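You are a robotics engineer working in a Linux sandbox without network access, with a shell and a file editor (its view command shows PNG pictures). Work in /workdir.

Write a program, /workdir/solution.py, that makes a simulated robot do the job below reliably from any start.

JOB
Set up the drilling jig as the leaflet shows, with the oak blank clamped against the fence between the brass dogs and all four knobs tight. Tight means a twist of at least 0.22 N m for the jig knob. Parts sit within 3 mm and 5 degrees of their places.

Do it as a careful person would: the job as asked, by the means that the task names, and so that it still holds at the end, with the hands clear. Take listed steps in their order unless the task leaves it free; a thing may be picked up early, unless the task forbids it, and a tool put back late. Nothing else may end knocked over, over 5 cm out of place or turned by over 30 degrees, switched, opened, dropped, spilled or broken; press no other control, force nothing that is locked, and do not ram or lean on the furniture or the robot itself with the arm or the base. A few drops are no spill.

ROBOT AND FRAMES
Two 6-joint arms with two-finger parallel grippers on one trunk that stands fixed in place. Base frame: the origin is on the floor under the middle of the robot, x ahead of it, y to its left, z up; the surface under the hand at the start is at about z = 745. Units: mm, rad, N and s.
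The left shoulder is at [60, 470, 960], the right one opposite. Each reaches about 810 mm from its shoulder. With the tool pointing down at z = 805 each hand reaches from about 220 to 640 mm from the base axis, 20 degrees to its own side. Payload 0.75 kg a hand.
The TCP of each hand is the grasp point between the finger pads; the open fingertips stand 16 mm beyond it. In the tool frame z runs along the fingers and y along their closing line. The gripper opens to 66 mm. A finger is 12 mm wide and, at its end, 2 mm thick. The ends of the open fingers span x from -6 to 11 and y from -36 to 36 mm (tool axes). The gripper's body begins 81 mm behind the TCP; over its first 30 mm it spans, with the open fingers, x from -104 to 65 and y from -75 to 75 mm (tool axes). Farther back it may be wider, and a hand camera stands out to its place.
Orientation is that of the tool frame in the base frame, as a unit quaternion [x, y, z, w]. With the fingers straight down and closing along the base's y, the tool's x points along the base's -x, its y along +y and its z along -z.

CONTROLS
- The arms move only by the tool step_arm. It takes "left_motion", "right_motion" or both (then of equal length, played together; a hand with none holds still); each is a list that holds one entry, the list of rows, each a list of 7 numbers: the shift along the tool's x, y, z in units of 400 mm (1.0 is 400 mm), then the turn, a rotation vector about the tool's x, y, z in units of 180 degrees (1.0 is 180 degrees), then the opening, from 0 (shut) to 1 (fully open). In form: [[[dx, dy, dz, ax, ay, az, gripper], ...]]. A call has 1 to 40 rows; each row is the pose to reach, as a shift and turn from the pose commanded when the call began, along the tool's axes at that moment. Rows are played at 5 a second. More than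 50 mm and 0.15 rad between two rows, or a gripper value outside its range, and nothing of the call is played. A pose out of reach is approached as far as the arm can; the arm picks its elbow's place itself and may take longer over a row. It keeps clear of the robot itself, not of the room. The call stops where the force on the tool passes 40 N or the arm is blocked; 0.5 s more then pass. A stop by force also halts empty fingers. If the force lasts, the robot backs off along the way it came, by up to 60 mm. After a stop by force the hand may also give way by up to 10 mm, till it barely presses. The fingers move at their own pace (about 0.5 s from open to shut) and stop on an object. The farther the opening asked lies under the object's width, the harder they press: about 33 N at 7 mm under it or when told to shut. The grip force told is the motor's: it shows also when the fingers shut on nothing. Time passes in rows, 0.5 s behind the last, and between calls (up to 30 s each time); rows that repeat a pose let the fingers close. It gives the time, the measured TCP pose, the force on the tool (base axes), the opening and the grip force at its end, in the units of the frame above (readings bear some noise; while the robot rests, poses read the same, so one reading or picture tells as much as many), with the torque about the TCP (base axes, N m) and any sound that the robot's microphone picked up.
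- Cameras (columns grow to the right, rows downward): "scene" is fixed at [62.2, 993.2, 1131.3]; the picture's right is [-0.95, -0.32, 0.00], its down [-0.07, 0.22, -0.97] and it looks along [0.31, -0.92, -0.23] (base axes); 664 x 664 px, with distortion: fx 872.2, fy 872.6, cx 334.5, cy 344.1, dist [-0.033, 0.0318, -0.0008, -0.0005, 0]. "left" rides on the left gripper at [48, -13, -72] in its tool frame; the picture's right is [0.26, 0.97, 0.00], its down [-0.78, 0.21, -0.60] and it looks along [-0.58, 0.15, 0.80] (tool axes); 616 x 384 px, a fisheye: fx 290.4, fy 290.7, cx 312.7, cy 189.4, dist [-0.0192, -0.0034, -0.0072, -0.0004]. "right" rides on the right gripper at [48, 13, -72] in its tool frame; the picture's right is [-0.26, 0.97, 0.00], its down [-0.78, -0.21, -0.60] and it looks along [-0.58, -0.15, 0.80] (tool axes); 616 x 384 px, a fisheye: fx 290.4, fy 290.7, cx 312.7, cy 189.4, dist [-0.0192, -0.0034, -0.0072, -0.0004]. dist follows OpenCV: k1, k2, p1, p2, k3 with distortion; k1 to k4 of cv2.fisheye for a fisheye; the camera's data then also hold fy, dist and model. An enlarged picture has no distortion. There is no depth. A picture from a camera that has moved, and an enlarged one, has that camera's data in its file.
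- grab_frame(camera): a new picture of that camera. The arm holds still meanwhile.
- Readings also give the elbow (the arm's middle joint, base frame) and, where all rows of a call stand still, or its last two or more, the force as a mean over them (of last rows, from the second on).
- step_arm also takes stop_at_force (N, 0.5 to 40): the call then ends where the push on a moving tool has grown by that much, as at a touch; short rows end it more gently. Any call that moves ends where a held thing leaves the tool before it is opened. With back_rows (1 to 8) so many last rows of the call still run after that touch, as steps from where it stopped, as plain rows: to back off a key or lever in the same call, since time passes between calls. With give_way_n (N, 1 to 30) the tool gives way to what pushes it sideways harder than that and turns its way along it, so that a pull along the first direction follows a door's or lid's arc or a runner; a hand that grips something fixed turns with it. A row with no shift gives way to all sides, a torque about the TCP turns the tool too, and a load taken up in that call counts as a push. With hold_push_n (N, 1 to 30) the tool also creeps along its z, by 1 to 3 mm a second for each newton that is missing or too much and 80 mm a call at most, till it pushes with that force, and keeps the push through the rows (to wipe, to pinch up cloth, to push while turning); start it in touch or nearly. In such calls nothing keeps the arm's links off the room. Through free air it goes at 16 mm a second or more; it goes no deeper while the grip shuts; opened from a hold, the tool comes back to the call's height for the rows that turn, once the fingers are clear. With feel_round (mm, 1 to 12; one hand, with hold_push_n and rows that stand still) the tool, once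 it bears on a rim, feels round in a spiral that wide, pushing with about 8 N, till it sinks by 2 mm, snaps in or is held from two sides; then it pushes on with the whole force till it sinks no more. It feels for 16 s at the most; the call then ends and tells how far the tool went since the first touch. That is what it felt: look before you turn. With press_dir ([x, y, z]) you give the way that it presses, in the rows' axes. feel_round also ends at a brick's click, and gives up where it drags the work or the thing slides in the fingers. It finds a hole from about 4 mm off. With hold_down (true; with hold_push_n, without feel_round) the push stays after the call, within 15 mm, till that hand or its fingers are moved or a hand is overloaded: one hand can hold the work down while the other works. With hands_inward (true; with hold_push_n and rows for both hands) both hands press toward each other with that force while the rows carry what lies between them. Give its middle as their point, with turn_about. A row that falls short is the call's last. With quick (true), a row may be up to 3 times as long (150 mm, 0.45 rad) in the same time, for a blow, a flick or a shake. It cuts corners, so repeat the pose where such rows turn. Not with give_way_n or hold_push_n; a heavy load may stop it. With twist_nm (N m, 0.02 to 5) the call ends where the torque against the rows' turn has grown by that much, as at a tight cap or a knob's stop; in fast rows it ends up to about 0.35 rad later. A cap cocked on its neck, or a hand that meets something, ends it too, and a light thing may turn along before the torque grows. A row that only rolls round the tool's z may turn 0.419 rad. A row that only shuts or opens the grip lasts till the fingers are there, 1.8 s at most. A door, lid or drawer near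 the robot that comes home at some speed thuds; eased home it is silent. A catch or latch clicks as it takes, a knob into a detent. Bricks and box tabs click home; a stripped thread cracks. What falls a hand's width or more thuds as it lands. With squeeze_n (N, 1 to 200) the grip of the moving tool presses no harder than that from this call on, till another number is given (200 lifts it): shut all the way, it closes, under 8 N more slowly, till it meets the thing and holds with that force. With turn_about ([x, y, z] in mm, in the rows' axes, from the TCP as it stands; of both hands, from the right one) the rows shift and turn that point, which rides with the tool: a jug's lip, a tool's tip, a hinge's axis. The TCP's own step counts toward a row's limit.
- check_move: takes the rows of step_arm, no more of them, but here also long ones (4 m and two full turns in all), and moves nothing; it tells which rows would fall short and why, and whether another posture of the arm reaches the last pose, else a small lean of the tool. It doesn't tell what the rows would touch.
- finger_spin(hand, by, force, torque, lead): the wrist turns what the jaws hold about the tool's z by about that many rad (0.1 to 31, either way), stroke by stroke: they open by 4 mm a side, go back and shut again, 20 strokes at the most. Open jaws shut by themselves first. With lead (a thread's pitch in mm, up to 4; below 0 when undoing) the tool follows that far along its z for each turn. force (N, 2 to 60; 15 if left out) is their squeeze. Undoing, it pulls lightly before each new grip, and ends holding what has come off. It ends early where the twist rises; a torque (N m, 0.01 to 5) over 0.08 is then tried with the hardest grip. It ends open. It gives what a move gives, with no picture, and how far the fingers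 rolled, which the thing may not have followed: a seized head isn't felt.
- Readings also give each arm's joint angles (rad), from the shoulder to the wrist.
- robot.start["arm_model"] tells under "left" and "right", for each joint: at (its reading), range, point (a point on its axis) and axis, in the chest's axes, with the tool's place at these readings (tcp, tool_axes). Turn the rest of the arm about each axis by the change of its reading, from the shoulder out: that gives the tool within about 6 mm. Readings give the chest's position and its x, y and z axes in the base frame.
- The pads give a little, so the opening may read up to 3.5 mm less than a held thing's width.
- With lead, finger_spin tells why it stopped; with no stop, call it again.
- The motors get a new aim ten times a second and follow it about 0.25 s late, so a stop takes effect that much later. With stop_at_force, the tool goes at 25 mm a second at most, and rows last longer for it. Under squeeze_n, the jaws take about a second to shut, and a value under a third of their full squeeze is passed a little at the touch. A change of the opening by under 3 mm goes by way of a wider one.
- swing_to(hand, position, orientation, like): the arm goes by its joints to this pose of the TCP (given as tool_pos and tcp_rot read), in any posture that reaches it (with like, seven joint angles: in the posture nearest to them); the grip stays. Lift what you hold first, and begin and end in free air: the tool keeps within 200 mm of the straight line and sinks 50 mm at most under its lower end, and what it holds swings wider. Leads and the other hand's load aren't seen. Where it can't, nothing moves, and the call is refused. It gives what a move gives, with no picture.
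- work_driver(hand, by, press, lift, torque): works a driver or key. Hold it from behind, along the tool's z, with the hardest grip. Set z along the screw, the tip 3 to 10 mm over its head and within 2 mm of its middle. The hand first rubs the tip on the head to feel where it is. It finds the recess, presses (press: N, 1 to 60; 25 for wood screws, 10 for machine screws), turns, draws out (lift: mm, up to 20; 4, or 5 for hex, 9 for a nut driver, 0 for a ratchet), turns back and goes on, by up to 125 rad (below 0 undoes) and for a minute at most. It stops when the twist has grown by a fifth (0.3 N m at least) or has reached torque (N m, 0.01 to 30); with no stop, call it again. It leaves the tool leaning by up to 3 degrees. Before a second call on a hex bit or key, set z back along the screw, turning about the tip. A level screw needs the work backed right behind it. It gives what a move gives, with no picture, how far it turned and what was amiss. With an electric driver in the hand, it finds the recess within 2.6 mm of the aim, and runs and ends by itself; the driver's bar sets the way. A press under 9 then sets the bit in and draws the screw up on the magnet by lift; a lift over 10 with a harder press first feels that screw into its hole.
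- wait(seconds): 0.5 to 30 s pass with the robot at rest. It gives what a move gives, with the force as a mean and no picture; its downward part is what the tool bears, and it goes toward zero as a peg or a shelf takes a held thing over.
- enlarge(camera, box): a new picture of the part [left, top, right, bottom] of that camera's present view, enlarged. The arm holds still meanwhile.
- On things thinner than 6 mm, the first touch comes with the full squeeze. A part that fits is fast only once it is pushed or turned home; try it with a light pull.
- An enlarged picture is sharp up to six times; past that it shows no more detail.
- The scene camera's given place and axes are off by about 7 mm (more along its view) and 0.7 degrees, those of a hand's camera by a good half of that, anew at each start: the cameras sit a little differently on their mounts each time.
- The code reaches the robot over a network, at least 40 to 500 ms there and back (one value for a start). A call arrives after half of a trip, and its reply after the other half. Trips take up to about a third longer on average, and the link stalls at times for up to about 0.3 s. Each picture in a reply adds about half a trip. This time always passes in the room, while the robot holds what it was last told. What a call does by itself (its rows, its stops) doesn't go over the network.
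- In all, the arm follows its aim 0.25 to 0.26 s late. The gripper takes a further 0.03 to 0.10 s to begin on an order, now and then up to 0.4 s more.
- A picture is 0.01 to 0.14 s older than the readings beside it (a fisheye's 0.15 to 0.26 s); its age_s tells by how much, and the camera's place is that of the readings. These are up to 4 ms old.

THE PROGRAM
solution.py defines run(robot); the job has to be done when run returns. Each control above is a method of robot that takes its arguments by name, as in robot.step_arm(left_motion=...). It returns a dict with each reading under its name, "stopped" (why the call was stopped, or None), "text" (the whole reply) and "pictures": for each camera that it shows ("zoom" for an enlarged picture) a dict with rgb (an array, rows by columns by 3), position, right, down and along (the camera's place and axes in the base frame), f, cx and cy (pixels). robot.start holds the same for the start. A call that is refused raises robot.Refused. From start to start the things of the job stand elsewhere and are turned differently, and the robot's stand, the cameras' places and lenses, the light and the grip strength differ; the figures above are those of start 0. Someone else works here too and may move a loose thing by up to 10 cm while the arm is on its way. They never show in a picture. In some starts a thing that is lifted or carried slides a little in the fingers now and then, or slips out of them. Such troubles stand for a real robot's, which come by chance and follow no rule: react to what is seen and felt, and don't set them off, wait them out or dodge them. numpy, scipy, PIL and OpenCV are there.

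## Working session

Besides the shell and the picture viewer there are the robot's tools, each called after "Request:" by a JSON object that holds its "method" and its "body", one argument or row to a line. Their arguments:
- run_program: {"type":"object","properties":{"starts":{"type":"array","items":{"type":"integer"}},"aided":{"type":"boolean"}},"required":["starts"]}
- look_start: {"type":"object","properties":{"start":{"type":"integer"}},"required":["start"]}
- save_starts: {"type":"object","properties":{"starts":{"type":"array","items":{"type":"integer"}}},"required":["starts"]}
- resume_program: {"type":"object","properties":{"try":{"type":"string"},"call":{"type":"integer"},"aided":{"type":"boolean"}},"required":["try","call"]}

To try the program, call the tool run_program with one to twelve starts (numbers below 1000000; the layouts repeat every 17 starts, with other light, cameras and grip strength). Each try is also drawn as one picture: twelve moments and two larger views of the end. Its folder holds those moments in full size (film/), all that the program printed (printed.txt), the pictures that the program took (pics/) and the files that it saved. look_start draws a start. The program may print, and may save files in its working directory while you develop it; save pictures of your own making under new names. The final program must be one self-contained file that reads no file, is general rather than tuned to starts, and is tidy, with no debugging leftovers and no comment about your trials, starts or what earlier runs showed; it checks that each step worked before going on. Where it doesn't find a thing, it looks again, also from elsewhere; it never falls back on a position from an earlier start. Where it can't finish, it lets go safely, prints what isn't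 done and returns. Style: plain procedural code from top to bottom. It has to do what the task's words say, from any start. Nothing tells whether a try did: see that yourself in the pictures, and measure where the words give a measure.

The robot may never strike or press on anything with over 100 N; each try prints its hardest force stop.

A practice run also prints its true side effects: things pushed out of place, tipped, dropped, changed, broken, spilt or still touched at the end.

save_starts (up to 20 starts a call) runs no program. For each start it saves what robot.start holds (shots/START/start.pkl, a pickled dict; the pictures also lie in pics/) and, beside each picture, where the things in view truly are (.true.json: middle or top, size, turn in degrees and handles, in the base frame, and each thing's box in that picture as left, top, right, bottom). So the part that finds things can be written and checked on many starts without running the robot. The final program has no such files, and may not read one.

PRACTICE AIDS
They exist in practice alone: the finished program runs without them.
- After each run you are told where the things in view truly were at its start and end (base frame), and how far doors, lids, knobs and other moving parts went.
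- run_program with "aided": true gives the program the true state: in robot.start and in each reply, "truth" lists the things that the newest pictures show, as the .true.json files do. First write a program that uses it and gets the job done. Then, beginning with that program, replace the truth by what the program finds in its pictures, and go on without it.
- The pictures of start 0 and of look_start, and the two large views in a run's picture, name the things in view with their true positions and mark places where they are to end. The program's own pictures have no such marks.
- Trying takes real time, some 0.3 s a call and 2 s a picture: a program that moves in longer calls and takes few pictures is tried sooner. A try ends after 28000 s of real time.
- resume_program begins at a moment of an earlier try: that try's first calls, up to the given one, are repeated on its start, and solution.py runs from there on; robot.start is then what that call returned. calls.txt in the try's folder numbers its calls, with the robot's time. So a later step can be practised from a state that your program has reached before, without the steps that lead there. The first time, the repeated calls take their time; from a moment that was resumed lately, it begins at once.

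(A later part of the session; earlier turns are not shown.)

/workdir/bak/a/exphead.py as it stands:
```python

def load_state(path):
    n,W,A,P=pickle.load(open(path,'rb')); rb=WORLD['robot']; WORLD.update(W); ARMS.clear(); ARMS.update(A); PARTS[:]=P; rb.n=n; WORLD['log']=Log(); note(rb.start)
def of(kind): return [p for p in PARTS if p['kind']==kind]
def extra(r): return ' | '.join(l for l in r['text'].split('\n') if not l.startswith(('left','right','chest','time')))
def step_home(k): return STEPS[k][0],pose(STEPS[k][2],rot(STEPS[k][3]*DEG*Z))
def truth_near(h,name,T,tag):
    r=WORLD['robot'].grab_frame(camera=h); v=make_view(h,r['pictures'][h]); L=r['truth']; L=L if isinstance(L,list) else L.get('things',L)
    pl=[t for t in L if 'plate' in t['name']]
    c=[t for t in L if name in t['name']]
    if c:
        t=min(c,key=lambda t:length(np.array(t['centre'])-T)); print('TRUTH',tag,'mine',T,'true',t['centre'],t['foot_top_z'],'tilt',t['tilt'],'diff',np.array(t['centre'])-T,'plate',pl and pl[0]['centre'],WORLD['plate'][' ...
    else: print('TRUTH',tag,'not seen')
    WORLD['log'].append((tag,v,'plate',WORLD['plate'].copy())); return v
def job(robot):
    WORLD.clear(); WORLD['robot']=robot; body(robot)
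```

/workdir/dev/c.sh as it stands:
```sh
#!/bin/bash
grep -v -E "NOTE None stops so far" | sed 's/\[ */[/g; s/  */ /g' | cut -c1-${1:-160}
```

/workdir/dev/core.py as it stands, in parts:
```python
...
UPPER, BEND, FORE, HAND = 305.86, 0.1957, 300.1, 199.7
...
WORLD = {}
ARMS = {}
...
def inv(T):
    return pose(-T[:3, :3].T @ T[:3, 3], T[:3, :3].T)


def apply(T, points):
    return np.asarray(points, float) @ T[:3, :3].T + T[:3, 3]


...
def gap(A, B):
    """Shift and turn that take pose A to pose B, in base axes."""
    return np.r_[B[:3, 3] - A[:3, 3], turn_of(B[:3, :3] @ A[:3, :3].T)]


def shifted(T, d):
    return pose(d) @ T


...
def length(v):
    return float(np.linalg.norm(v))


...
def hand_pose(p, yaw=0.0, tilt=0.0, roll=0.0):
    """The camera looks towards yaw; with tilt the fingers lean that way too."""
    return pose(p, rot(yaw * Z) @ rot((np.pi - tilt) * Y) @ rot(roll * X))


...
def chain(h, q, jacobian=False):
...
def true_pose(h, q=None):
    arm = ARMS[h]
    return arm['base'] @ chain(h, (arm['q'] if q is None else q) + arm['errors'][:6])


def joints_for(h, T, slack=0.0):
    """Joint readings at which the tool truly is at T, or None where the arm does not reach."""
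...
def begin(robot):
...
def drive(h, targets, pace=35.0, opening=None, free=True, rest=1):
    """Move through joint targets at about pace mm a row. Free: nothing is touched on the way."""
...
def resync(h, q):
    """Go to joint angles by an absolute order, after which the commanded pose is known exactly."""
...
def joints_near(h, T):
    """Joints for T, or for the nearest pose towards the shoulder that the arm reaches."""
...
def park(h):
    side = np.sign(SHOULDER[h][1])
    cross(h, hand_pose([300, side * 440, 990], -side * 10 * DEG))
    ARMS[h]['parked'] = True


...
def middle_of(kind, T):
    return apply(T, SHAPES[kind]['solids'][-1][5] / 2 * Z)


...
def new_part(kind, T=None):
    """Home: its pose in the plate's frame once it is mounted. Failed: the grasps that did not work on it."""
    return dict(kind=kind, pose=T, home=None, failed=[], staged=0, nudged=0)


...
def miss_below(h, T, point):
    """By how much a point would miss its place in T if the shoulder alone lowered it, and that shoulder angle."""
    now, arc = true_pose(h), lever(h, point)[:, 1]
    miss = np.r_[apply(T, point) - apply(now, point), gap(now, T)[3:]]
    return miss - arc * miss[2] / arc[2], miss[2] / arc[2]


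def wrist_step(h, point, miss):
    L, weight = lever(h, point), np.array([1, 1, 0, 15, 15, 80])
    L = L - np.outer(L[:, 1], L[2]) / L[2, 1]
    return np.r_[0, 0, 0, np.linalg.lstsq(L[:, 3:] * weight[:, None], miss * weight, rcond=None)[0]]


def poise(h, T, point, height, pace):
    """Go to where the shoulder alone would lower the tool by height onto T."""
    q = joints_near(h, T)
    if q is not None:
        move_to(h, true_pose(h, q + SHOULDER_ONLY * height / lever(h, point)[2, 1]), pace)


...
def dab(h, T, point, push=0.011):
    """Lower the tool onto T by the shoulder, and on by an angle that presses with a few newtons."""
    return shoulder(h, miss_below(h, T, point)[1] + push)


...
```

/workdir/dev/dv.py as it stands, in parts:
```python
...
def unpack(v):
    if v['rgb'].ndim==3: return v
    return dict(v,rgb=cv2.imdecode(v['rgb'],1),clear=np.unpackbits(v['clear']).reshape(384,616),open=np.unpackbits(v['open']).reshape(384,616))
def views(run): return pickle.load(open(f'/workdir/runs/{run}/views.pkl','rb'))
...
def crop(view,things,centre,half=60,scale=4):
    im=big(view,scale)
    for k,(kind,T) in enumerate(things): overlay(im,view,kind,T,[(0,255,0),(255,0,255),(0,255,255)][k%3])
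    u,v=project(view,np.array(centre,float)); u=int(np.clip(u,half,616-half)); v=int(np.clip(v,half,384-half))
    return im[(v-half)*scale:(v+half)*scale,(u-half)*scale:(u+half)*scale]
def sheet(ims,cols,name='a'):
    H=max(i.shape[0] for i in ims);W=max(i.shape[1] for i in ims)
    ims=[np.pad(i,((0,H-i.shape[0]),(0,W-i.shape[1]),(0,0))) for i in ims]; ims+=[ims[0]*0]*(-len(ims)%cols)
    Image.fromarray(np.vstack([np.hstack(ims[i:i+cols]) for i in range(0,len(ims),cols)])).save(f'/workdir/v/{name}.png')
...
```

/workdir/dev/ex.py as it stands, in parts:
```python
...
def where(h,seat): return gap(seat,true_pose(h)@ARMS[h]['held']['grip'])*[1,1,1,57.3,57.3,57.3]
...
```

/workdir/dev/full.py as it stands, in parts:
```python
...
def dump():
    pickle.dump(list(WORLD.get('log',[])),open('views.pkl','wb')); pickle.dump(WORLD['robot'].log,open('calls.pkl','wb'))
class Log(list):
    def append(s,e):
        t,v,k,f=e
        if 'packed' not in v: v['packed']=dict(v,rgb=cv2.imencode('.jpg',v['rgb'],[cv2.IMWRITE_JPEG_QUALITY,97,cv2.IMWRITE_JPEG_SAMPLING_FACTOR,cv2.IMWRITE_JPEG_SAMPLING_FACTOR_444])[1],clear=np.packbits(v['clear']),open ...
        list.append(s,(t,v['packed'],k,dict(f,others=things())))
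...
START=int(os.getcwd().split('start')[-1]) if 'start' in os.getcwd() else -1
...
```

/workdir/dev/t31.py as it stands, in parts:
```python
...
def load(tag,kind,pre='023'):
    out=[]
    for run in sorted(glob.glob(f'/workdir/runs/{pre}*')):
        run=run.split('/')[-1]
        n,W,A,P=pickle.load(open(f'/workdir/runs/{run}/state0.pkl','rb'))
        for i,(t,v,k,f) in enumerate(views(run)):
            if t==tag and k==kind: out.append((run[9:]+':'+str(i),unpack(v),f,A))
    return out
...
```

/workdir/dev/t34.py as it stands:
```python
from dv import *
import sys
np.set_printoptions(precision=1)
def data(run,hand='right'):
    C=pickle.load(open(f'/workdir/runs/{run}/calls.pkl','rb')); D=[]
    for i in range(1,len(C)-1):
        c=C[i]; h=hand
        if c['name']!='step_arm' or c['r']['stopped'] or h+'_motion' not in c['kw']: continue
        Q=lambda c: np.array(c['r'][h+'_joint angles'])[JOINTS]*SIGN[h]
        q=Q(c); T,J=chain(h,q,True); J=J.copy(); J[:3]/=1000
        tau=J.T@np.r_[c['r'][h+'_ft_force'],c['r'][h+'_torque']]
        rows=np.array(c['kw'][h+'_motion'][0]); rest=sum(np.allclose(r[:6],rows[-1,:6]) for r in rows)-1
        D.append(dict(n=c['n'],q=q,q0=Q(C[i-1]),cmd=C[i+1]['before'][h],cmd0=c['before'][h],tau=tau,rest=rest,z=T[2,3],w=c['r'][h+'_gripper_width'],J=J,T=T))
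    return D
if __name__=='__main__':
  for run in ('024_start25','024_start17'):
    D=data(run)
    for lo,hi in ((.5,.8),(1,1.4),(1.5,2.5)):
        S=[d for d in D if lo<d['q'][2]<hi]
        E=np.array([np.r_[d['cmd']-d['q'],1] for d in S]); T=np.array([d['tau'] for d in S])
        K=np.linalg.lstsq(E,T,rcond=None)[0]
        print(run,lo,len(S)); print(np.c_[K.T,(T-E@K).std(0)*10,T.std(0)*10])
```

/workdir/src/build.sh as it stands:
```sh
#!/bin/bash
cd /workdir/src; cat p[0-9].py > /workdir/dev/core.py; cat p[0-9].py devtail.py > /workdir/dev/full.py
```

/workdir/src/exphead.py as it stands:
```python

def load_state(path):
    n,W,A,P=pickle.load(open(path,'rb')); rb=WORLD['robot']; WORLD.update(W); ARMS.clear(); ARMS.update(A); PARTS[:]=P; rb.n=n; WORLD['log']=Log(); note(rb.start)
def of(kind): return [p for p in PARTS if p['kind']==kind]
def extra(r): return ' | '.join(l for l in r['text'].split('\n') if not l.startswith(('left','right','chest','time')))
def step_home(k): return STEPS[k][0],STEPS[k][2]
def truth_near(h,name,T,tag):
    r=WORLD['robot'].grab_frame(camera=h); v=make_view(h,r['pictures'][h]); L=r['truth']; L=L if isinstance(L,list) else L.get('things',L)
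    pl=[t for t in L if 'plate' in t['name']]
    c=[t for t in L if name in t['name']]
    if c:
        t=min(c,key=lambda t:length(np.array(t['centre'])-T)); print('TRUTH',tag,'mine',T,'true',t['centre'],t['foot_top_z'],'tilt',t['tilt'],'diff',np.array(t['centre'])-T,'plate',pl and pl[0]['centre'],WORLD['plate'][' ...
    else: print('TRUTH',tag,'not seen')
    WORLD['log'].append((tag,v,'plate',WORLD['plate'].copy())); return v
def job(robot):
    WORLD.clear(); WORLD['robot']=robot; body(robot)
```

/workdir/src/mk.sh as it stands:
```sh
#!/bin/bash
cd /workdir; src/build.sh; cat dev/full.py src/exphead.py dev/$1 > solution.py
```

```bash
cd /workdir; cat > dev/e3.py <<'E'
MODE=dict(keep=False,robust=False,local=0.0,loops=4,wide=3.5)
old_learn=learn_lag
def learn_lag(h, way, travelled):
    arm=ARMS[h]
    if not MODE['robust']: old_learn(h,way,travelled)
    else:
        moved=np.flatnonzero(way)
        if len(moved):
            slack=np.array([0,-.5,1,0,-.5,0])*1.2/(303*np.sin((arm['q'][2]-BEND)/2))
            H=np.hstack([np.eye(6),np.diag(way)])[moved]
            big=np.array([0,1,1,0,0,0])
            P=arm['P']+np.diag(np.r_[0.0002+(0.0006+0.003*big)*travelled,0.0001+0.0007*big*travelled]**2)
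            R=(np.eye(6)*0.003**2+np.outer(slack,slack))[np.ix_(moved,moved)]
            K=P@H.T@np.linalg.inv(H@P@H.T+R); x=arm['lag'].T.ravel()
            x=x+K@((arm['command']-arm['q'])[moved]-H@x); arm['P']=P-K@H@P
            arm['lag']=np.c_[x[:6],np.clip(x[6:],0.0015,0.03)]
    e=arm['command']-arm['q']-arm['lag'][:,0]; b=arm['lag'][:,1]
    arm['bias']=np.where(way!=0,e-way*b,np.clip(arm['bias'],e-b,e+b))
def lead(h, start, targets, pace):
    arm=ARMS[h]; commands, way = [], np.zeros(6); first=start; still=np.ones(6,bool)
    for q in targets:
        way = np.where(np.abs(q - start) > 0.0005, np.sign(q - start), 0); still&=way==0
        d = gap(chain(h, start), chain(h, q))
        count = int(max(length(d[:3]), length(d[3:]) * 260, np.abs(q - start).max() * 130) / pace) + 1
        ahead = arm['lag'][:, 0] + way * arm['lag'][:, 1]+MODE['local']*arm['bias']*(np.abs(q-first).max()<0.15)
        if MODE['keep']: ahead=np.where(still,arm['command']-first,ahead)
        commands += [start + (q - start) * (k + 1) / count + ahead for k in range(count)]
        start = q
    return commands, way
def line_up(h, T, point, within, turn_within=0.02):
    for _ in range(MODE['loops']):
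        miss, fall = miss_below(h, T, point)
        if length(miss[:2]) > MODE['wide'] or length(miss[3:5]) > 0.03 or fall < 0.003:
            poise(h, T, point, 12, 4.0)
            poise(h, T, point, 6, 2.0)
        elif length(miss[:2]) > within or abs(miss[5]) > turn_within:
            drive(h, [ARMS[h]['q'] + wrist_step(h, point, miss)], 1.0)
        else:
            break
def body(rb):
    begin(rb); WORLD['log']=Log(); rb.limit=9999; h='right'; arm=ARMS[h]
    WORLD.update(plate=new_part('plate'), mat=np.array([[200.0, -800], [750, 800]]))
    for hh,a in ARMS.items(): resync(hh,a['command']); a['bias']=np.zeros(6); a['P']=np.diag([.003,.008,.005,.002,.002,.002,.002,.004,.003,.001,.001,.002])**2
    park('left'); lag0=arm['lag'].copy(); point=np.array([0,0,30.])
    modes=[dict(keep=False,robust=False,local=0.0),dict(keep=False,robust=True,local=0.0),dict(keep=True,robust=True,local=0.0),dict(keep=True,robust=True,local=0.6),dict(keep=False,robust=True,local=0.6)]
    res=[]
    for m,mode in enumerate(modes):
        MODE.update(mode); R=np.random.default_rng(START)
        for trial in range(12):
            drive(h,[joints_for(h,hand_pose([R.uniform(330,430),R.uniform(-450,-100),930],0,0))],44)
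            want=[0.6,0.7,0.85,1.2][trial%4]; b=R.uniform(0,0.7); tilt=R.uniform(0,0.3); yaw=b+R.uniform(-.7,.7)
            T=min((hand_pose([60+r*np.cos(b),-470+r*np.sin(b),880],yaw,tilt) for r in range(400,700,2)),key=lambda T:abs((joints_for(h,T) if joints_for(h,T) is not None else np.ones(6)*9)[2]-want))
            drive(h,[joints_near(h,shifted(T,22*Z))],44,rest=2); n=rb.n
            poise(h,T,point,6,3.5); m0=miss_below(h,T,point); line_up(h,T,point,0.5,0.03); m1=miss_below(h,T,point); n=rb.n-n
            dab(h,T,point,0.0); m2=apply(true_pose(h),point)-apply(T,point)
            res.append((m,want,n,length(m0[0][:2]),m0[1]*550,length(m1[0][:2]),m1[1]*550,length(m2[:2]),m2[2],length(gap(T,true_pose(h))[3:5])*57))
        print(m,np.round(arm['lag'].T*1000).tolist())
    pickle.dump(np.array(res),open('res.pkl','wb'))
E
src/mk.sh e3.py
```

```text
(no output)
```

Request:
{"method": "run_program", "body": {
  "starts": [17,20,21,25]
}}

```text
start 17: the program ran to its end; ended at 934 s after 435 calls; force stops 0; side effects: none; picture: runs/026_start17/film.png
truly, at the start (base frame, mm): drilling jig plate middle [470.0, -170.0, 796.0], turned -90.0 degrees; square insert middle [450.0, 50.0, 765.0], turned -90.0 degrees; cherry fence middle [320.0, -170.0, 774.0], turned -90.0 degrees; oak blank middle [535.0, -450.0, 765.0], turned -90.0 degrees; brass dog middle [535.0, 40.0, 776.0], turned -90.0 degrees; blue heel post middle [388.0, 193.0, 778.0], turned 73.0 degrees; red clamp arm middle [410.0, -458.0, 763.0], turned 90.0 degrees; brass dog middle [535.0, 100.0, 776.0], turned -90.0 degrees; blue heel post middle [528.0, 165.0, 778.0], turned 71.0 degrees; red clamp arm middle [367.0, -590.0, 752.0], turned -90.0 degrees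; wide washer middle [358.0, 40.0, 765.0], turned -90.0 degrees; wide washer middle [358.0, -380.0, 765.0], turned -90.0 degrees; wide washer middle [302.0, 40.0, 765.0], turned -90.0 degrees; wide washer middle [302.0, -380.0, 765.0], turned -90.0 degrees; jig knob middle [315.0, 110.0, 767.0], turned -90.0 degrees; jig knob middle [315.0, -450.0, 767.0], turned -90.0 degrees
truly, at the end (base frame, mm): drilling jig plate middle [470.0, -170.0, 796.0], turned -90.0 degrees; square insert middle [450.0, 50.0, 765.0], turned -90.0 degrees; cherry fence middle [320.0, -170.0, 774.0], turned -90.0 degrees; oak blank middle [535.0, -450.0, 765.0], turned -90.0 degrees; brass dog middle [535.0, 40.0, 776.0], turned -90.0 degrees; blue heel post middle [388.0, 193.0, 778.0], turned 73.0 degrees; red clamp arm middle [410.0, -458.0, 763.0], turned 90.0 degrees; brass dog middle [535.0, 100.0, 776.0], turned -90.0 degrees; blue heel post middle [528.0, 165.0, 778.0], turned 71.0 degrees; red clamp arm middle [367.0, -590.0, 752.0], turned -90.0 degrees; wide washer middle [358.0, 40.0, 765.0], turned -90.0 degrees; wide washer middle [358.0, -380.0, 765.0], turned -90.0 degrees; wide washer middle [302.0, 40.0, 765.0], turned -90.0 degrees; wide washer middle [302.0, -380.0, 765.0], turned -90.0 degrees; jig knob middle [315.0, 110.0, 767.0], turned -90.0 degrees; jig knob middle [315.0, -450.0, 767.0], turned -90.0 degrees
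4 [[-0.0, -16.0, -14.0, 1.0, 2.0, -3.0], [3.0, 9.0, 9.0, 2.0, 2.0, 4.0]]
fails [] calls 435 real 496

start 20: the program ran to its end; ended at 948 s after 467 calls; force stops 0; side effects: none; picture: runs/026_start20/film.png
truly, at the start (base frame, mm): drilling jig plate middle [470.0, -170.0, 796.0], turned -90.0 degrees; square insert middle [437.0, 27.0, 765.0], turned -88.0 degrees; cherry fence middle [320.0, -170.0, 774.0], turned -90.0 degrees; oak blank middle [535.0, -450.0, 765.0], turned -90.0 degrees; brass dog middle [535.0, 40.0, 776.0], turned -90.0 degrees; blue heel post middle [528.0, 168.0, 778.0], turned -110.0 degrees; red clamp arm middle [385.0, -593.0, 759.0], turned 64.0 degrees; brass dog middle [535.0, 100.0, 776.0], turned -90.0 degrees; blue heel post middle [226.0, 6.0, 753.0], turned -85.0 degrees; red clamp arm middle [636.0, -443.0, 758.0], turned 103.0 degrees; wide washer middle [358.0, 40.0, 765.0], turned -90.0 degrees; wide washer middle [358.0, -380.0, 765.0], turned -90.0 degrees; wide washer middle [302.0, 40.0, 765.0], turned -90.0 degrees; wide washer middle [302.0, -380.0, 765.0], turned -90.0 degrees; jig knob middle [315.0, 110.0, 767.0], turned -90.0 degrees; jig knob middle [315.0, -450.0, 767.0], turned -90.0 degrees
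truly, at the end (base frame, mm): drilling jig plate middle [470.0, -170.0, 796.0], turned -90.0 degrees; square insert middle [437.0, 27.0, 765.0], turned -88.0 degrees; cherry fence middle [320.0, -170.0, 774.0], turned -90.0 degrees; oak blank middle [535.0, -450.0, 765.0], turned -90.0 degrees; brass dog middle [535.0, 40.0, 776.0], turned -90.0 degrees; blue heel post middle [528.0, 168.0, 778.0], turned -110.0 degrees; red clamp arm middle [385.0, -593.0, 759.0], turned 64.0 degrees; brass dog middle [535.0, 100.0, 776.0], turned -90.0 degrees; blue heel post middle [226.0, 6.0, 753.0], turned -85.0 degrees; red clamp arm middle [636.0, -443.0, 758.0], turned 103.0 degrees; wide washer middle [358.0, 40.0, 765.0], turned -90.0 degrees; wide washer middle [358.0, -380.0, 765.0], turned -90.0 degrees; wide washer middle [302.0, 40.0, 765.0], turned -90.0 degrees; wide washer middle [302.0, -380.0, 765.0], turned -90.0 degrees; jig knob middle [315.0, 110.0, 767.0], turned -90.0 degrees; jig knob middle [315.0, -450.0, 767.0], turned -90.0 degrees
4 [[2.0, -20.0, -8.0, -0.0, -1.0, 2.0], [3.0, 10.0, 7.0, 2.0, 2.0, 4.0]]
fails [] calls 467 real 512

start 21: the program ran to its end; ended at 730 s after 406 calls; force stops 0; side effects: none; picture: runs/026_start21/film.png
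truly, at the start (base frame, mm): drilling jig plate middle [520.0, -70.0, 796.0], turned -90.0 degrees; square insert middle [484.0, 150.0, 765.0], turned 22.0 degrees; cherry fence middle [370.0, -70.0, 774.0], turned -90.0 degrees; oak blank middle [585.0, -350.0, 765.0], turned -90.0 degrees; brass dog middle [585.0, 140.0, 776.0], turned -90.0 degrees; blue heel post middle [429.0, 264.0, 778.0], turned -99.0 degrees; red clamp arm middle [660.0, -403.0, 757.0], turned 9.0 degrees; brass dog middle [585.0, 200.0, 776.0], turned -90.0 degrees; blue heel post middle [287.0, 40.0, 767.0], turned -150.0 degrees; red clamp arm middle [412.0, -494.0, 752.0], turned -81.0 degrees; wide washer middle [408.0, 140.0, 765.0], turned -90.0 degrees; wide washer middle [408.0, -280.0, 765.0], turned -90.0 degrees; wide washer middle [352.0, 140.0, 765.0], turned -90.0 degrees; wide washer middle [352.0, -280.0, 765.0], turned -90.0 degrees; jig knob middle [365.0, 210.0, 767.0], turned -90.0 degrees; jig knob middle [365.0, -350.0, 767.0], turned -90.0 degrees
truly, at the end (base frame, mm): drilling jig plate middle [520.0, -70.0, 796.0], turned -90.0 degrees; square insert middle [484.0, 150.0, 765.0], turned 22.0 degrees; cherry fence middle [370.0, -70.0, 774.0], turned -90.0 degrees; oak blank middle [585.0, -350.0, 765.0], turned -90.0 degrees; brass dog middle [585.0, 140.0, 776.0], turned -90.0 degrees; blue heel post middle [429.0, 264.0, 778.0], turned -99.0 degrees; red clamp arm middle [660.0, -403.0, 757.0], turned 9.0 degrees; brass dog middle [585.0, 200.0, 776.0], turned -90.0 degrees; blue heel post middle [287.0, 40.0, 767.0], turned -150.0 degrees; red clamp arm middle [412.0, -494.0, 752.0], turned -81.0 degrees; wide washer middle [408.0, 140.0, 765.0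], turned -90.0 degrees; wide washer middle [408.0, -280.0, 765.0], turned -90.0 degrees; wide washer middle [352.0, 140.0, 765.0], turned -90.0 degrees; wide washer middle [352.0, -280.0, 765.0], turned -90.0 degrees; jig knob middle [365.0, 210.0, 767.0], turned -90.0 degrees; jig knob middle [365.0, -350.0, 767.0], turned -90.0 degrees
4 [[-1.0, -23.0, -5.0, 3.0, -5.0, -2.0], [3.0, 11.0, 7.0, 2.0, 2.0, 4.0]]
fails [] calls 406 real 402

start 25: the program ran to its end; ended at 872 s after 447 calls; force stops 0; side effects: none; picture: runs/026_start25/film.png
truly, at the start (base frame, mm): drilling jig plate middle [520.0, -220.0, 796.0], turned -90.0 degrees; square insert middle [305.0, -79.0, 765.0], turned 12.0 degrees; cherry fence middle [370.0, -220.0, 774.0], turned -90.0 degrees; oak blank middle [585.0, -500.0, 765.0], turned -90.0 degrees; brass dog middle [585.0, -10.0, 776.0], turned -90.0 degrees; blue heel post middle [477.0, 70.0, 778.0], turned -33.0 degrees; red clamp arm middle [479.0, -448.0, 763.0], turned 12.0 degrees; brass dog middle [579.0, 68.0, 776.0], turned 58.0 degrees; blue heel post middle [630.0, 66.0, 778.0], turned 75.0 degrees; red clamp arm middle [412.0, -638.0, 759.0], turned 74.0 degrees; wide washer middle [408.0, -10.0, 765.0], turned -90.0 degrees; wide washer middle [408.0, -430.0, 765.0], turned -90.0 degrees; wide washer middle [352.0, -10.0, 765.0], turned -90.0 degrees; wide washer middle [352.0, -430.0, 765.0], turned -90.0 degrees; jig knob middle [365.0, 60.0, 767.0], turned -90.0 degrees; jig knob middle [365.0, -500.0, 767.0], turned -90.0 degrees
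truly, at the end (base frame, mm): drilling jig plate middle [520.0, -220.0, 796.0], turned -90.0 degrees; square insert middle [305.0, -79.0, 765.0], turned 12.0 degrees; cherry fence middle [370.0, -220.0, 774.0], turned -90.0 degrees; oak blank middle [585.0, -500.0, 765.0], turned -90.0 degrees; brass dog middle [585.0, -10.0, 776.0], turned -90.0 degrees; blue heel post middle [477.0, 70.0, 778.0], turned -33.0 degrees; red clamp arm middle [479.0, -448.0, 763.0], turned 12.0 degrees; brass dog middle [579.0, 68.0, 776.0], turned 58.0 degrees; blue heel post middle [630.0, 66.0, 778.0], turned 75.0 degrees; red clamp arm middle [412.0, -638.0, 759.0], turned 74.0 degrees; wide washer middle [408.0, -10.0, 765.0], turned -90.0 degrees; wide washer middle [408.0, -430.0, 765.0], turned -90.0 degrees; wide washer middle [352.0, -10.0, 765.0], turned -90.0 degrees; wide washer middle [352.0, -430.0, 765.0], turned -90.0 degrees; jig knob middle [365.0, 60.0, 767.0], turned -90.0 degrees; jig knob middle [365.0, -500.0, 767.0], turned -90.0 degrees
4 [[3.0, -21.0, -6.0, -0.0, -3.0, 4.0], [4.0, 8.0, 7.0, 3.0, 2.0, 6.0]]
fails [] calls 447 real 463
```

```bash
cd /workdir; cat runs/026_start2[05]/out.txt; cat > dev/t36.py <<'E'
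import pickle,glob,sys,numpy as np
np.set_printoptions(suppress=True,linewidth=200,precision=1)
R=np.vstack([pickle.load(open(f,'rb')) for f in glob.glob(f'/workdir/runs/{sys.argv[1]}*/res.pkl')])
print('calls, first xy, first z, lined xy, lined z, landed xy, landed z, tilt | max landed, sd first z, sd landed z')
for sel,name in ((R[:,1]<.75,'far'),(R[:,1]>.75,'near')):
  for m in np.unique(R[:,0]):
    S=R[sel&(R[:,0]==m)]; print(name,int(m),S[:,2:].mean(0),'|',np.sort(S[:,7])[-3:],S[:,4].std().round(1),S[:,8].std().round(1))
E
python dev/t36.py 026
```

```text
0 [[2.0, -19.0, -11.0, -1.0, -1.0, 0.0], [4.0, 8.0, 16.0, 2.0, 3.0, 4.0]]
1 [[1.0, -17.0, -10.0, 0.0, -4.0, 0.0], [2.0, 10.0, 9.0, 2.0, 2.0, 4.0]]
2 [[1.0, -12.0, -15.0, 1.0, -0.0, -0.0], [3.0, 9.0, 9.0, 2.0, 2.0, 4.0]]
3 [[2.0, -17.0, -9.0, 1.0, -1.0, 0.0], [3.0, 10.0, 9.0, 2.0, 2.0, 5.0]]
4 [[2.0, -20.0, -8.0, -0.0, -1.0, 2.0], [3.0, 10.0, 7.0, 2.0, 2.0, 4.0]]
fails [] calls 467 real 512
0 [[-0.0, -15.0, -21.0, 0.0, -1.0, 1.0], [4.0, 10.0, 8.0, 2.0, 2.0, 6.0]]
1 [[0.0, -20.0, -8.0, 1.0, -3.0, 2.0], [3.0, 9.0, 9.0, 2.0, 2.0, 5.0]]
2 [[3.0, -21.0, -3.0, 1.0, -5.0, 4.0], [4.0, 10.0, 9.0, 2.0, 2.0, 6.0]]
3 [[3.0, -20.0, -7.0, -0.0, -2.0, 4.0], [4.0, 8.0, 8.0, 2.0, 2.0, 7.0]]
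4 [[3.0, -21.0, -6.0, -0.0, -3.0, 4.0], [4.0, 8.0, 7.0, 3.0, 2.0, 6.0]]
fails [] calls 447 real 463
calls, first xy, first z, lined xy, lined z, landed xy, landed z, tilt | max landed, sd first z, sd landed z
far 0 [5.1 2.4 4.1 0.7 5.6 1.6 0.4 0.6] | [2.9 2.9 5.6] 3.3 2.4
far 1 [ 4.3  1.4  4.2  0.7  5.9  1.1 -0.7  0.5] | [1.9 2.  2.3] 3.0 2.1
far 2 [ 5.2  1.5  3.9  0.8  4.7  1.7 -1.7  0.6] | [3.1 3.1 4.8] 3.2 3.2
far 3 [ 4.6  1.4  2.9  0.6  5.   1.2 -0.1  0.4] | [2.6 3.2 3.2] 3.8 2.5
far 4 [4.4 1.5 2.  0.5 5.1 1.2 1.  0.5] | [1.9 2.  2.7] 2.9 2.2
near 0 [3.8 1.6 3.9 0.7 5.8 1.5 0.3 0.6] | [2.7 3.4 3.6] 2.7 2.2
near 1 [3.  0.9 4.9 0.5 6.3 1.3 0.4 0.5] | [2.  2.1 2.7] 2.2 1.5
near 2 [ 4.5  1.6  4.5  0.7  4.6  1.1 -0.2  0.4] | [1.8 2.1 3.6] 2.4 2.4
near 3 [ 3.8  1.   4.6  0.4  4.   1.3 -0.3  0.5] | [2.6 2.6 3.1] 2.0 2.1
near 4 [3.9 1.1 4.7 0.6 5.3 1.  1.  0.4] | [1.8 1.9 3.3] 2.5 1.7
```

```bash
cd /workdir/dev; cat > t37.py <<'E'
from t34 import *
for run in ('026_start17','026_start20','026_start21','026_start25'):
    D=data(run); out=[]
    for a,b,c in zip(D,D[1:],D[2:]):
        if abs(c['z']-930)<14 and abs(b['z']-880)<9 and length(c['T'][:3,3]-b['T'][:3,3])>60:
            dq=b['q']-a['q']; P=np.array([0,0,30.]); T1=chain('right',a['q']+np.eye(6)[1]*dq[1]); d=apply(b['T'],P)-apply(T1,P)
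            r=b['T'][:2,3]-[60,-470]; r/=length(r)
            out.append([b['q'][2],d[:2]@r,d[1]*r[0]-d[0]*r[1],*(dq*1000)])
    out=np.array(out)
    for name,S in (('m1',out[12:24]),('keep',out[24:48]),('m4',out[48:])):
        print(run[-2:],name,len(S),S[:,1:].mean(0),S[:,1:].std(0))
E
python t37.py
```

```text
17 m1 12 [ 0.4  0.1  0.   5.6  1.8  0.8 -3.8  0. ] [0.8 0.4 0.  4.2 3.8 1.7 4.5 0. ]
17 keep 24 [ 0.  -0.1  0.   5.6  3.7 -0.6 -4.1 -0.7] [1.3 0.7 0.6 5.5 7.6 2.2 7.1 3.1]
17 m4 11 [ 0.3  0.2  0.2  9.6 -2.1  0.5  0.7 -0.3] [0.8 0.4 0.6 8.1 5.2 1.2 6.2 0.9]
20 m1 12 [ 0.1 -0.   0.  11.1  0.6 -0.1 -0.9  0. ] [0.9 0.5 0.8 9.9 6.4 1.  7.4 0. ]
20 keep 24 [-0.3 -0.2 -0.3  6.5  3.5 -0.1 -2.4  0.3] [1.1 0.8 0.7 6.  6.7 2.5 6.3 1.9]
20 m4 11 [-0.3  0.1  0.2  7.5  3.6 -0.1 -2.8 -0.5] [1.5 0.5 0.6 4.6 7.1 1.2 7.4 1.5]
21 m1 12 [ 0.4 -0.   0.  14.2 -4.2 -0.2  2.5 -0.1] [0.8 0.2 0.  6.1 7.1 1.1 6.8 0.3]
21 keep 24 [-0.5  0.   0.1  7.   5.3 -0.  -4.   0.3] [1.  0.6 0.4 6.2 6.6 2.7 7.1 1.6]
21 m4 11 [ 0.5 -0.   0.   4.9  3.8 -0.2 -6.5  0.2] [0.6 0.2 0.  4.3 3.9 0.9 5.1 1. ]
25 m1 12 [ 0.4  0.1  0.3 16.5 -2.1 -0.2  0.6  0.1] [0.8 0.4 0.6 9.5 5.5 1.  5.7 0.9]
25 keep 24 [-0.2  0.1  0.3  8.9  4.7 -0.3 -4.4  0. ] [1.5 0.8 0.9 5.3 7.8 2.7 7.9 2.2]
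25 m4 11 [ 0.1 -0.1  0.   5.9  1.6 -0.4 -2.   0.2] [0.8 0.4 0.  4.9 3.3 1.7 4.  1.4]
```

```bash
cd /workdir/runs; f(){ awk "/call $2 /{p=1;print;next} /^==|^tighten/{p=0} p" 024_start$1/out.txt | grep -v -E "^  plate" | sed -E 's/poised \[[^]]*\] //; s/(good [0-9]+) \[.*/\1/' | ../dev/c.sh 120; }; f 17 695 | grep -v stirred; f 21 612 | grep -v stirred;  f 25 1214 | grep -v stirred
```

```text
== arm [-22. 55. 48.] right cost 0.4 call 695 1406.4
pick arm right tilt 0 [418.1 -456. 755.1] [0.7 0.3 0.6] match 1.00 seen 0.86 fill 1.00
 miss [0.6 0.5 1.8] [0.4 0.4 1.8] width 23.3
 grip [-0.2 0.5 0.1 0.3 -0.3 -0. ] match 0.92 good 60
 dab 0 aim [0. 0. 0.] landed [2.3 1.3 0.3 0.3 -0.2 0. ] F 6.9
 grip [0. 0. 0.2 -0.1 -0.1 -0. ] match 0.95 good 56
 dab 1 aim [0. 0. 0.] landed [1.6 1. 0.8 0.1 0.3 0.1] F 8.1
 dab 2 aim [0.1 -0.8 0. ] landed [2.2 -0.1 0.7 -0.6 0.4 0.1] F 8.1
 grip [-0.1 -0. 0.2 -0. 0. 0. ] match 0.91 good 53
 dab 3 aim [0.7 0.9 0. ] landed [1.7 1. 0.6 -0.5 0.7 -0. ] F 8.9
 dab 4 aim [-1.3 -0.2 0. ] landed [-0.9 -0.3 -3.3 -0.1 -0.2 0.1] F 0.8
 sink [-0.2 -0.3 3.8 0.1 -0.3 -0. ] F [-1.8, -1.9, 1.2]
 sink [-0.2 -0.1 0.8 -0. -0.1 -0.1] F [-6.2, -5.3, -0.1]
 dab 0 aim [0. 0. 0.] landed [-0.1 -0.1 1.6 0.1 -0.1 0. ] F 9.2
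 grip [-0.1 -0. 0.1 0.1 -0. 0. ] match 0.93 good 56
 dab 1 aim [0. 0. 0.] landed [-1. -0.7 -4. -0.1 0.3 -0.3] F -0.1
 sink [-0.4 -0.3 0.5 0. 0.1 -0.3] F [-0.7, -1.2, 5.2]
 home [0.4 0.3 -0.3 -0.7 0. -0.4] match 0.95 good 71 fill 1.00
== dog [30. -90.2 12. ] right cost 1.1 call 612 1056.4
pick dog right tilt 10 [329.9 -69.1 756. ] [-1.9 0.7 -0.5] match 0.70 seen 1.00 fill 0.87
 miss [-0.6 -0.1 0.7] [-0.1 0.3 0.5] width 18.0
 grip [1. 0.1 1.8 0.2 1.5 0. ] match 0.81 good 26
 dab 0 aim [0. 0. 0.] landed [0. 0.1 -2.3 -0.3 0. 0. ] F 5.3
 grip [-0.7 0.1 0.1 -0.4 -1.2 -0.1] match 0.94 good 30
 dab 1 aim [0. 0. 0.] landed [-0.3 -0.4 -2.4 -0.1 0.4 -0.3] F 4.6
 dab 2 aim [0.1 0.8 0. ] landed [-0.8 -0.2 -2.4 -0.2 0.8 -0.2] F 3.5
 grip [-0.6 0.1 0.1 -0.3 -1. -0.1] match 0.85 good 23
 dab 3 aim [-0.9 -0.7 0. ] landed [-1.8 -1.1 -2.9 0.2 0. 0.1] F 1.9
 dab 4 aim [1.3 -0.1 0. ] landed [0.3 -1.1 -2.5 0.1 -0.4 -0. ] F 1.4
 grip [0.1 0.1 -0.4 0. -0.2 0. ] match 0.86 good 24
 dab 5 aim [-1.1 1.1 0. ] landed [-2.6 0.9 -2.4 0.8 0.3 -0.1] F 2.7
 dab 6 aim [0. -1.7 0. ] landed [-1.2 -2.1 -2.5 -0.3 -0.2 0.2] F 5.4
 grip [-0.1 0. -0.2 -0.1 -0.4 -0. ] match 0.89 good 24
 dab 7 aim [1.3 1.4 0. ] landed [0.5 1.1 -2.4 0. 0.1 -0.2] F 3.8
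 dab 8 aim [-2.1 -0.2 0. ] landed [-2.8 -0.2 -2.4 0.4 0.1 0.1] F 2.6
 grip [-1.7 0.2 -0.4 -0.4 -3.2 -0.1] match 0.91 good 21
 dab 9 aim [1.8 -1.3 0. ] landed [1.5 -1.6 -2.5 0.1 -0.1 -0. ] F 3.2
 sink [2. -0.6 4.1 0.1 -0.1 0.3] F [0.0, 0.2, 1.5]
 sink [2. -0.4 0. 0.1 -0. 0.2] F [0.9, 0.3, 1.0]
 home [-0.5 -0.6 5.4 0.9 1.7 -0. ] match 0.92 good 33 fill 1.00
 home [0.1 0.1 -2.5 -0.4 1.7 -0. ] match 0.67 good 24 fill 1.00
== knob [-22. -55. 64.] right cost 3.9 call 1214 2164.8
pick knob right tilt 36 [382.3 135.4 755.6] [0.5 0.3 -0.1] match 0.92 seen 1.00 fill 0.77
 miss [0.7 1.2 -0.3] [0.8 1.6 0.6] width 34.6
 regrip? 0.76 71 -> 0.77 72 [0.1 -0.2 -0.1 -0. 0. 0. ]
 grip [-0.8 0. -0.9 0.2 -1.9 -0.2] match 0.76 good 71
 dab 0 aim [0. 0. 0.] landed [1.3 2.6 1. 0.9 -0.4 0.3] F 10.6
 regrip? 0.74 70 -> 0.77 73 [0. 0.1 0. 0.1 -0.1 0.2]
 grip [-0. 0. 0.1 -0.2 -0.1 -0.5] match 0.74 good 70
 dab 1 aim [0. 0. 0.] landed [2.3 2.9 0.7 -0.2 -0.7 0.3] F 10.9
 dab 2 aim [-0.7 -0.1 0. ] landed [2.4 2.7 0.6 0.2 -0.8 1.1] F 11.1
 regrip? 0.70 67 -> 0.70 67 [0. -0.1 -0. -0. -0. 0.1]
 grip [-0. 0.1 -0.2 -0.3 -0.4 -0.2] match 0.70 good 67
 dab 3 aim [0.8 -0.6 0. ] landed [0.1 -0.4 -2.7 -1.4 -1. 0. ] F 5.3
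 dab 4 aim [-0.2 1.2 0. ] landed [2.1 2.6 1.1 -0.2 -0.4 0.3] F 11.6
 regrip? 0.73 70 -> 0.75 71 [-0. 0.1 0. 0.2 -0. -0. ]
 grip [-0. -0. 0.1 0.1 0. 0.2] match 0.73 good 70
 dab 5 aim [-0.8 -1.2 0. ] landed [-0.4 -0.3 -2.6 0.6 0. 0.2] F 3.8
 dab 6 aim [1.5 0.4 0. ] landed [2.9 0.7 1.2 -0.6 -1.4 0.4] F 12.0
 regrip? 0.69 66 -> 0.76 71 [0.9 -1.1 -0.6 -0.5 -0.9 1.2]
 grip [0.1 -0.1 -0.4 0.6 -1.3 0.2] match 0.69 good 66
 dab 7 aim [-1.6 0.8 0. ] landed [-0.9 0.2 -2.8 -0.2 0.1 0.2] F 3.1
 dab 8 aim [0.7 -1.8 0. ] landed [1.4 -1.3 1.2 -2. -0.8 0.7] F 9.8
 regrip? 0.77 72 -> 0.76 71 [0.1 -0.1 -0.1 0. -0.1 0.1]
 grip [-0.5 -0. 0.7 -0.1 -1.1 -0. ] match 0.77 good 72
 dab 9 aim [0.8 1.9 0. ] landed [2. 2.3 0.7 -0.4 -0.2 0.6] F 10.5
 dab 10 aim [-1.9 -0.9 0. ] landed [-0.1 -0.1 -3.2 -0.2 -0.5 0.5] F 3.4
 turned [-0.1 -0.4 -3.4 -0.2 -0.9 -39. ] [-7.6, -3.6, 7.5]
 pulled [-0.3 -0.2 -3.3 -0.1 -0.8 -39.1] [2.3, 1.8, -8.7]
 home [-0.5 -0.9 -1.3 -0.2 0. -10.6] match 0.92 good 99 fill 0.64
```

```bash
cd /workdir/dev; cat > t38.py <<'E'
import re,glob,sys,numpy as np
np.set_printoptions(suppress=True,linewidth=200,precision=1)
R={}
for run in sorted(sum([glob.glob(f'/workdir/runs/{p}*') for p in sys.argv[1:]],[])):
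    cur=None
    for l in open(run+'/out.txt'):
        v=[np.array(x.split(),float) for x in re.findall(r'\[([-\d. ]+)\]',l)]
        if l.startswith('=='): cur=dict(id=run.split('start')[1]+':'+l.split('call')[1].split()[0],grip=[],dab=[],sink=[],staged='staged' in l); R.setdefault(l.split()[1],[]).append(cur)
        if l.startswith('  grip'): cur['grip'].append(v[0])
        if l.startswith('  dab'): cur['dab'].append(v[2])
        if l.startswith(('  sink','  pulled')): cur['sink'].append(v[0])
for k,L in R.items():
    G=np.array([c['grip'][0] for c in L if c['grip']]); S=np.array([c['sink'][-1][:2] for c in L if c['sink']])
    print(k,len(G),'grip med',np.median(G,0),'mad',1.48*np.median(abs(G-np.median(G,0)),0),'| sink',np.median(S,0),1.48*np.median(abs(S-np.median(S,0)),0))
    print('    outliers',[(c['id'],c['grip'][0].tolist()) for c in L if c['grip'] and (np.linalg.norm(c['grip'][0][:3])>3.2 or abs(c['grip'][0][4])>4.5)])
    if k in('dog','post'): print('   ',' '.join('%s x%.1f z%.1f s%.1f n%d;'%(c['id'],*c['grip'][0][[0,2,4]],len(c['dab'])) for c in L if c['dab']))
E
python t38.py 023 024
```

```text
insert 19 grip med [-0.1  0.3 -0.1  0.   0.2  0.1] mad [0.7 0.4 1.3 0.7 0.7 0.3] | sink [1.  0.1] [0.6 0.7]
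    outliers []
fence 12 grip med [ 0.6  0.3 -0.8  0.3  0.1 -0.1] mad [0.8 0.1 0.4 0.4 0.1 0.2] | sink [ 0.2 -0.2] [0.7 1.3]
    outliers []
washer 36 grip med [-0.9  0.2 -0.5 -0.1  0.   0. ] mad [0.7 0.5 0.7 1.7 1.  0.1] | sink [ 0.8 -0.2] [0.7 1. ]
    outliers [('1:109', [-6.4, 0.2, 6.5, -2.4, -3.8, 0.8]), ('1:691', [5.1, -0.2, -5.2, -0.1, 5.8, 0.0]), ('16:813', [-4.8, 0.2, 5.3, -0.1, 0.7, 0.0]), ('25:756', [-3.6, -0.2, 0.5, 0.9, 3.3, 0.0])]
knob 31 grip med [-0.4  0.4  0.   0.  -0.2  0. ] mad [0.6 0.4 0.6 0.3 0.6 0.3] | sink [-0.2 -0.2] [0.6 0.4]
    outliers []
dog 41 grip med [-0.4  0.1 -0.1  0.   0.1  0. ] mad [0.4 0.7 1.  0.6 1.2 0.1] | sink [0.3 0. ] [0.6 0.7]
    outliers [('1:499', [-1.3, -0.1, 6.8, 0.4, 0.4, 0.1]), ('13:189', [-6.1, 0.8, -2.2, -0.2, 1.7, 0.0]), ('5:287', [4.8, 0.1, 3.7, 0.9, 1.1, 0.2])]
    0:346 x-0.7 z-0.2 s-0.5 n1; 0:389 x-0.6 z1.2 s1.3 n6; 1:499 x-1.3 z6.8 s0.4 n1; 13:164 x-1.1 z-0.1 s0.1 n1; 13:205 x-0.7 z1.5 s0.9 n1; 16:534 x-0.1 z0.8 s1.9 n2; 16:607 x0.4 z1.6 s3.8 n2; 2:117 x-0.3 z-1.9 s-2.9 n1; 2:159 x0.2 z0.1 s1.0 n5; 5:142 x-0.5 z-1.7 s-1.4 n1; 17:515 x-0.7 z0.4 s-0.5 n2; 17:574 x-0.2 z2.8 s0.9 n1; 20:568 x-0.4 z0.4 s0.9 n6; 20:657 x-0.7 z-0.3 s-0.3 n1; 21:573 x-0.5 z-2.3 s-2.5 n1; 21:612 x1.0 z1.8 s1.5 n10; 25:490 x-0.5 z-1.8 s-1.8 n1; 25:527 x-0.2 z-1.5 s-0.6 n1; 31:466 x-0.2 z-0.4 s-0.3 n1; 31:513 x-0.4 z0.2 s0.7 n1; 32:520 x0.5 z0.3 s1.0 n1; 32:559 x0.4 z-0.6 s1.3 n2;
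blank 12 grip med [-0.1  0.2 -0.3  0.1 -0.2 -0.1] mad [0.6 0.7 0.6 0.2 0.4 0.1] | sink [ 0.1 -0.1] [2.7 1. ]
    outliers []
post 27 grip med [-0.4  0.1 -0.1  0.1  0.2  0. ] mad [1.  0.4 0.6 0.9 1.  0.1] | sink [ 0.6 -0.3] [0.7 0.5]
    outliers [('0:585', [-3.4, 0.0, -0.1, 0.4, -1.4, -0.0]), ('16:679', [-3.0, -0.2, -2.2, 0.7, 0.2, -0.1]), ('2:313', [-4.0, -0.8, -0.1, 1.3, -0.4, -0.0])]
    0:503 x-0.6 z-0.3 s1.0 n9; 0:599 x-1.2 z-0.4 s-0.2 n1; 1:573 x0.7 z0.7 s0.5 n1; 1:612 x1.6 z1.1 s1.0 n1; 13:276 x-0.6 z0.7 s0.0 n2; 13:304 x-1.0 z0.3 s1.0 n1; 16:679 x-3.0 z-2.2 s0.2 n2; 16:712 x-0.1 z-0.1 s-0.5 n1; 2:277 x0.4 z-0.9 s1.3 n1; 2:313 x-4.0 z-0.1 s-0.4 n1; 17:635 x-0.2 z-0.4 s1.2 n1; 17:673 x-0.6 z0.2 s-0.0 n1; 21:765 x0.3 z1.2 s1.5 n1; 21:785 x-0.2 z-1.0 s1.3 n1; 25:589 x0.3 z0.1 s1.3 n1; 25:632 x-0.4 z-2.1 s-0.1 n2; 31:577 x0.2 z0.4 s0.6 n1; 31:597 x-0.4 z0.3 s-0.2 n1; 32:633 x-0.5 z-0.0 s1.2 n1; 32:674 x-1.7 z-0.1 s-1.2 n1;
arm 18 grip med [-0.1  0.   0.1  0.3 -0.2 -0.1] mad [1.2 0.7 0.5 0.4 0.3 0.2] | sink [0.1 0. ] [0.9 0.9]
    outliers [('2:340', [-0.6, -0.2, 5.7, 1.3, -9.6, 0.3])]
```

```bash
cd /workdir/dev; python - <<'E'
from dv import *
ims=[]
V=views('024_start20')
for i in (124,126,128,130):
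    t,v,k,f=V[i]; v=unpack(v); c=middle_of(k,f['pose'])
    ims.append(np.ascontiguousarray(crop(v,[(k,f['pose'])],c,60,3)))
for i in (124,126,128,130):
    t,v,k,f=V[i]; v=unpack(v); c=middle_of(k,f['pose'])
    ims.append(np.ascontiguousarray(crop(v,[],c,60,3)))
sheet(ims,4)
E
```

```text
(no output)
```

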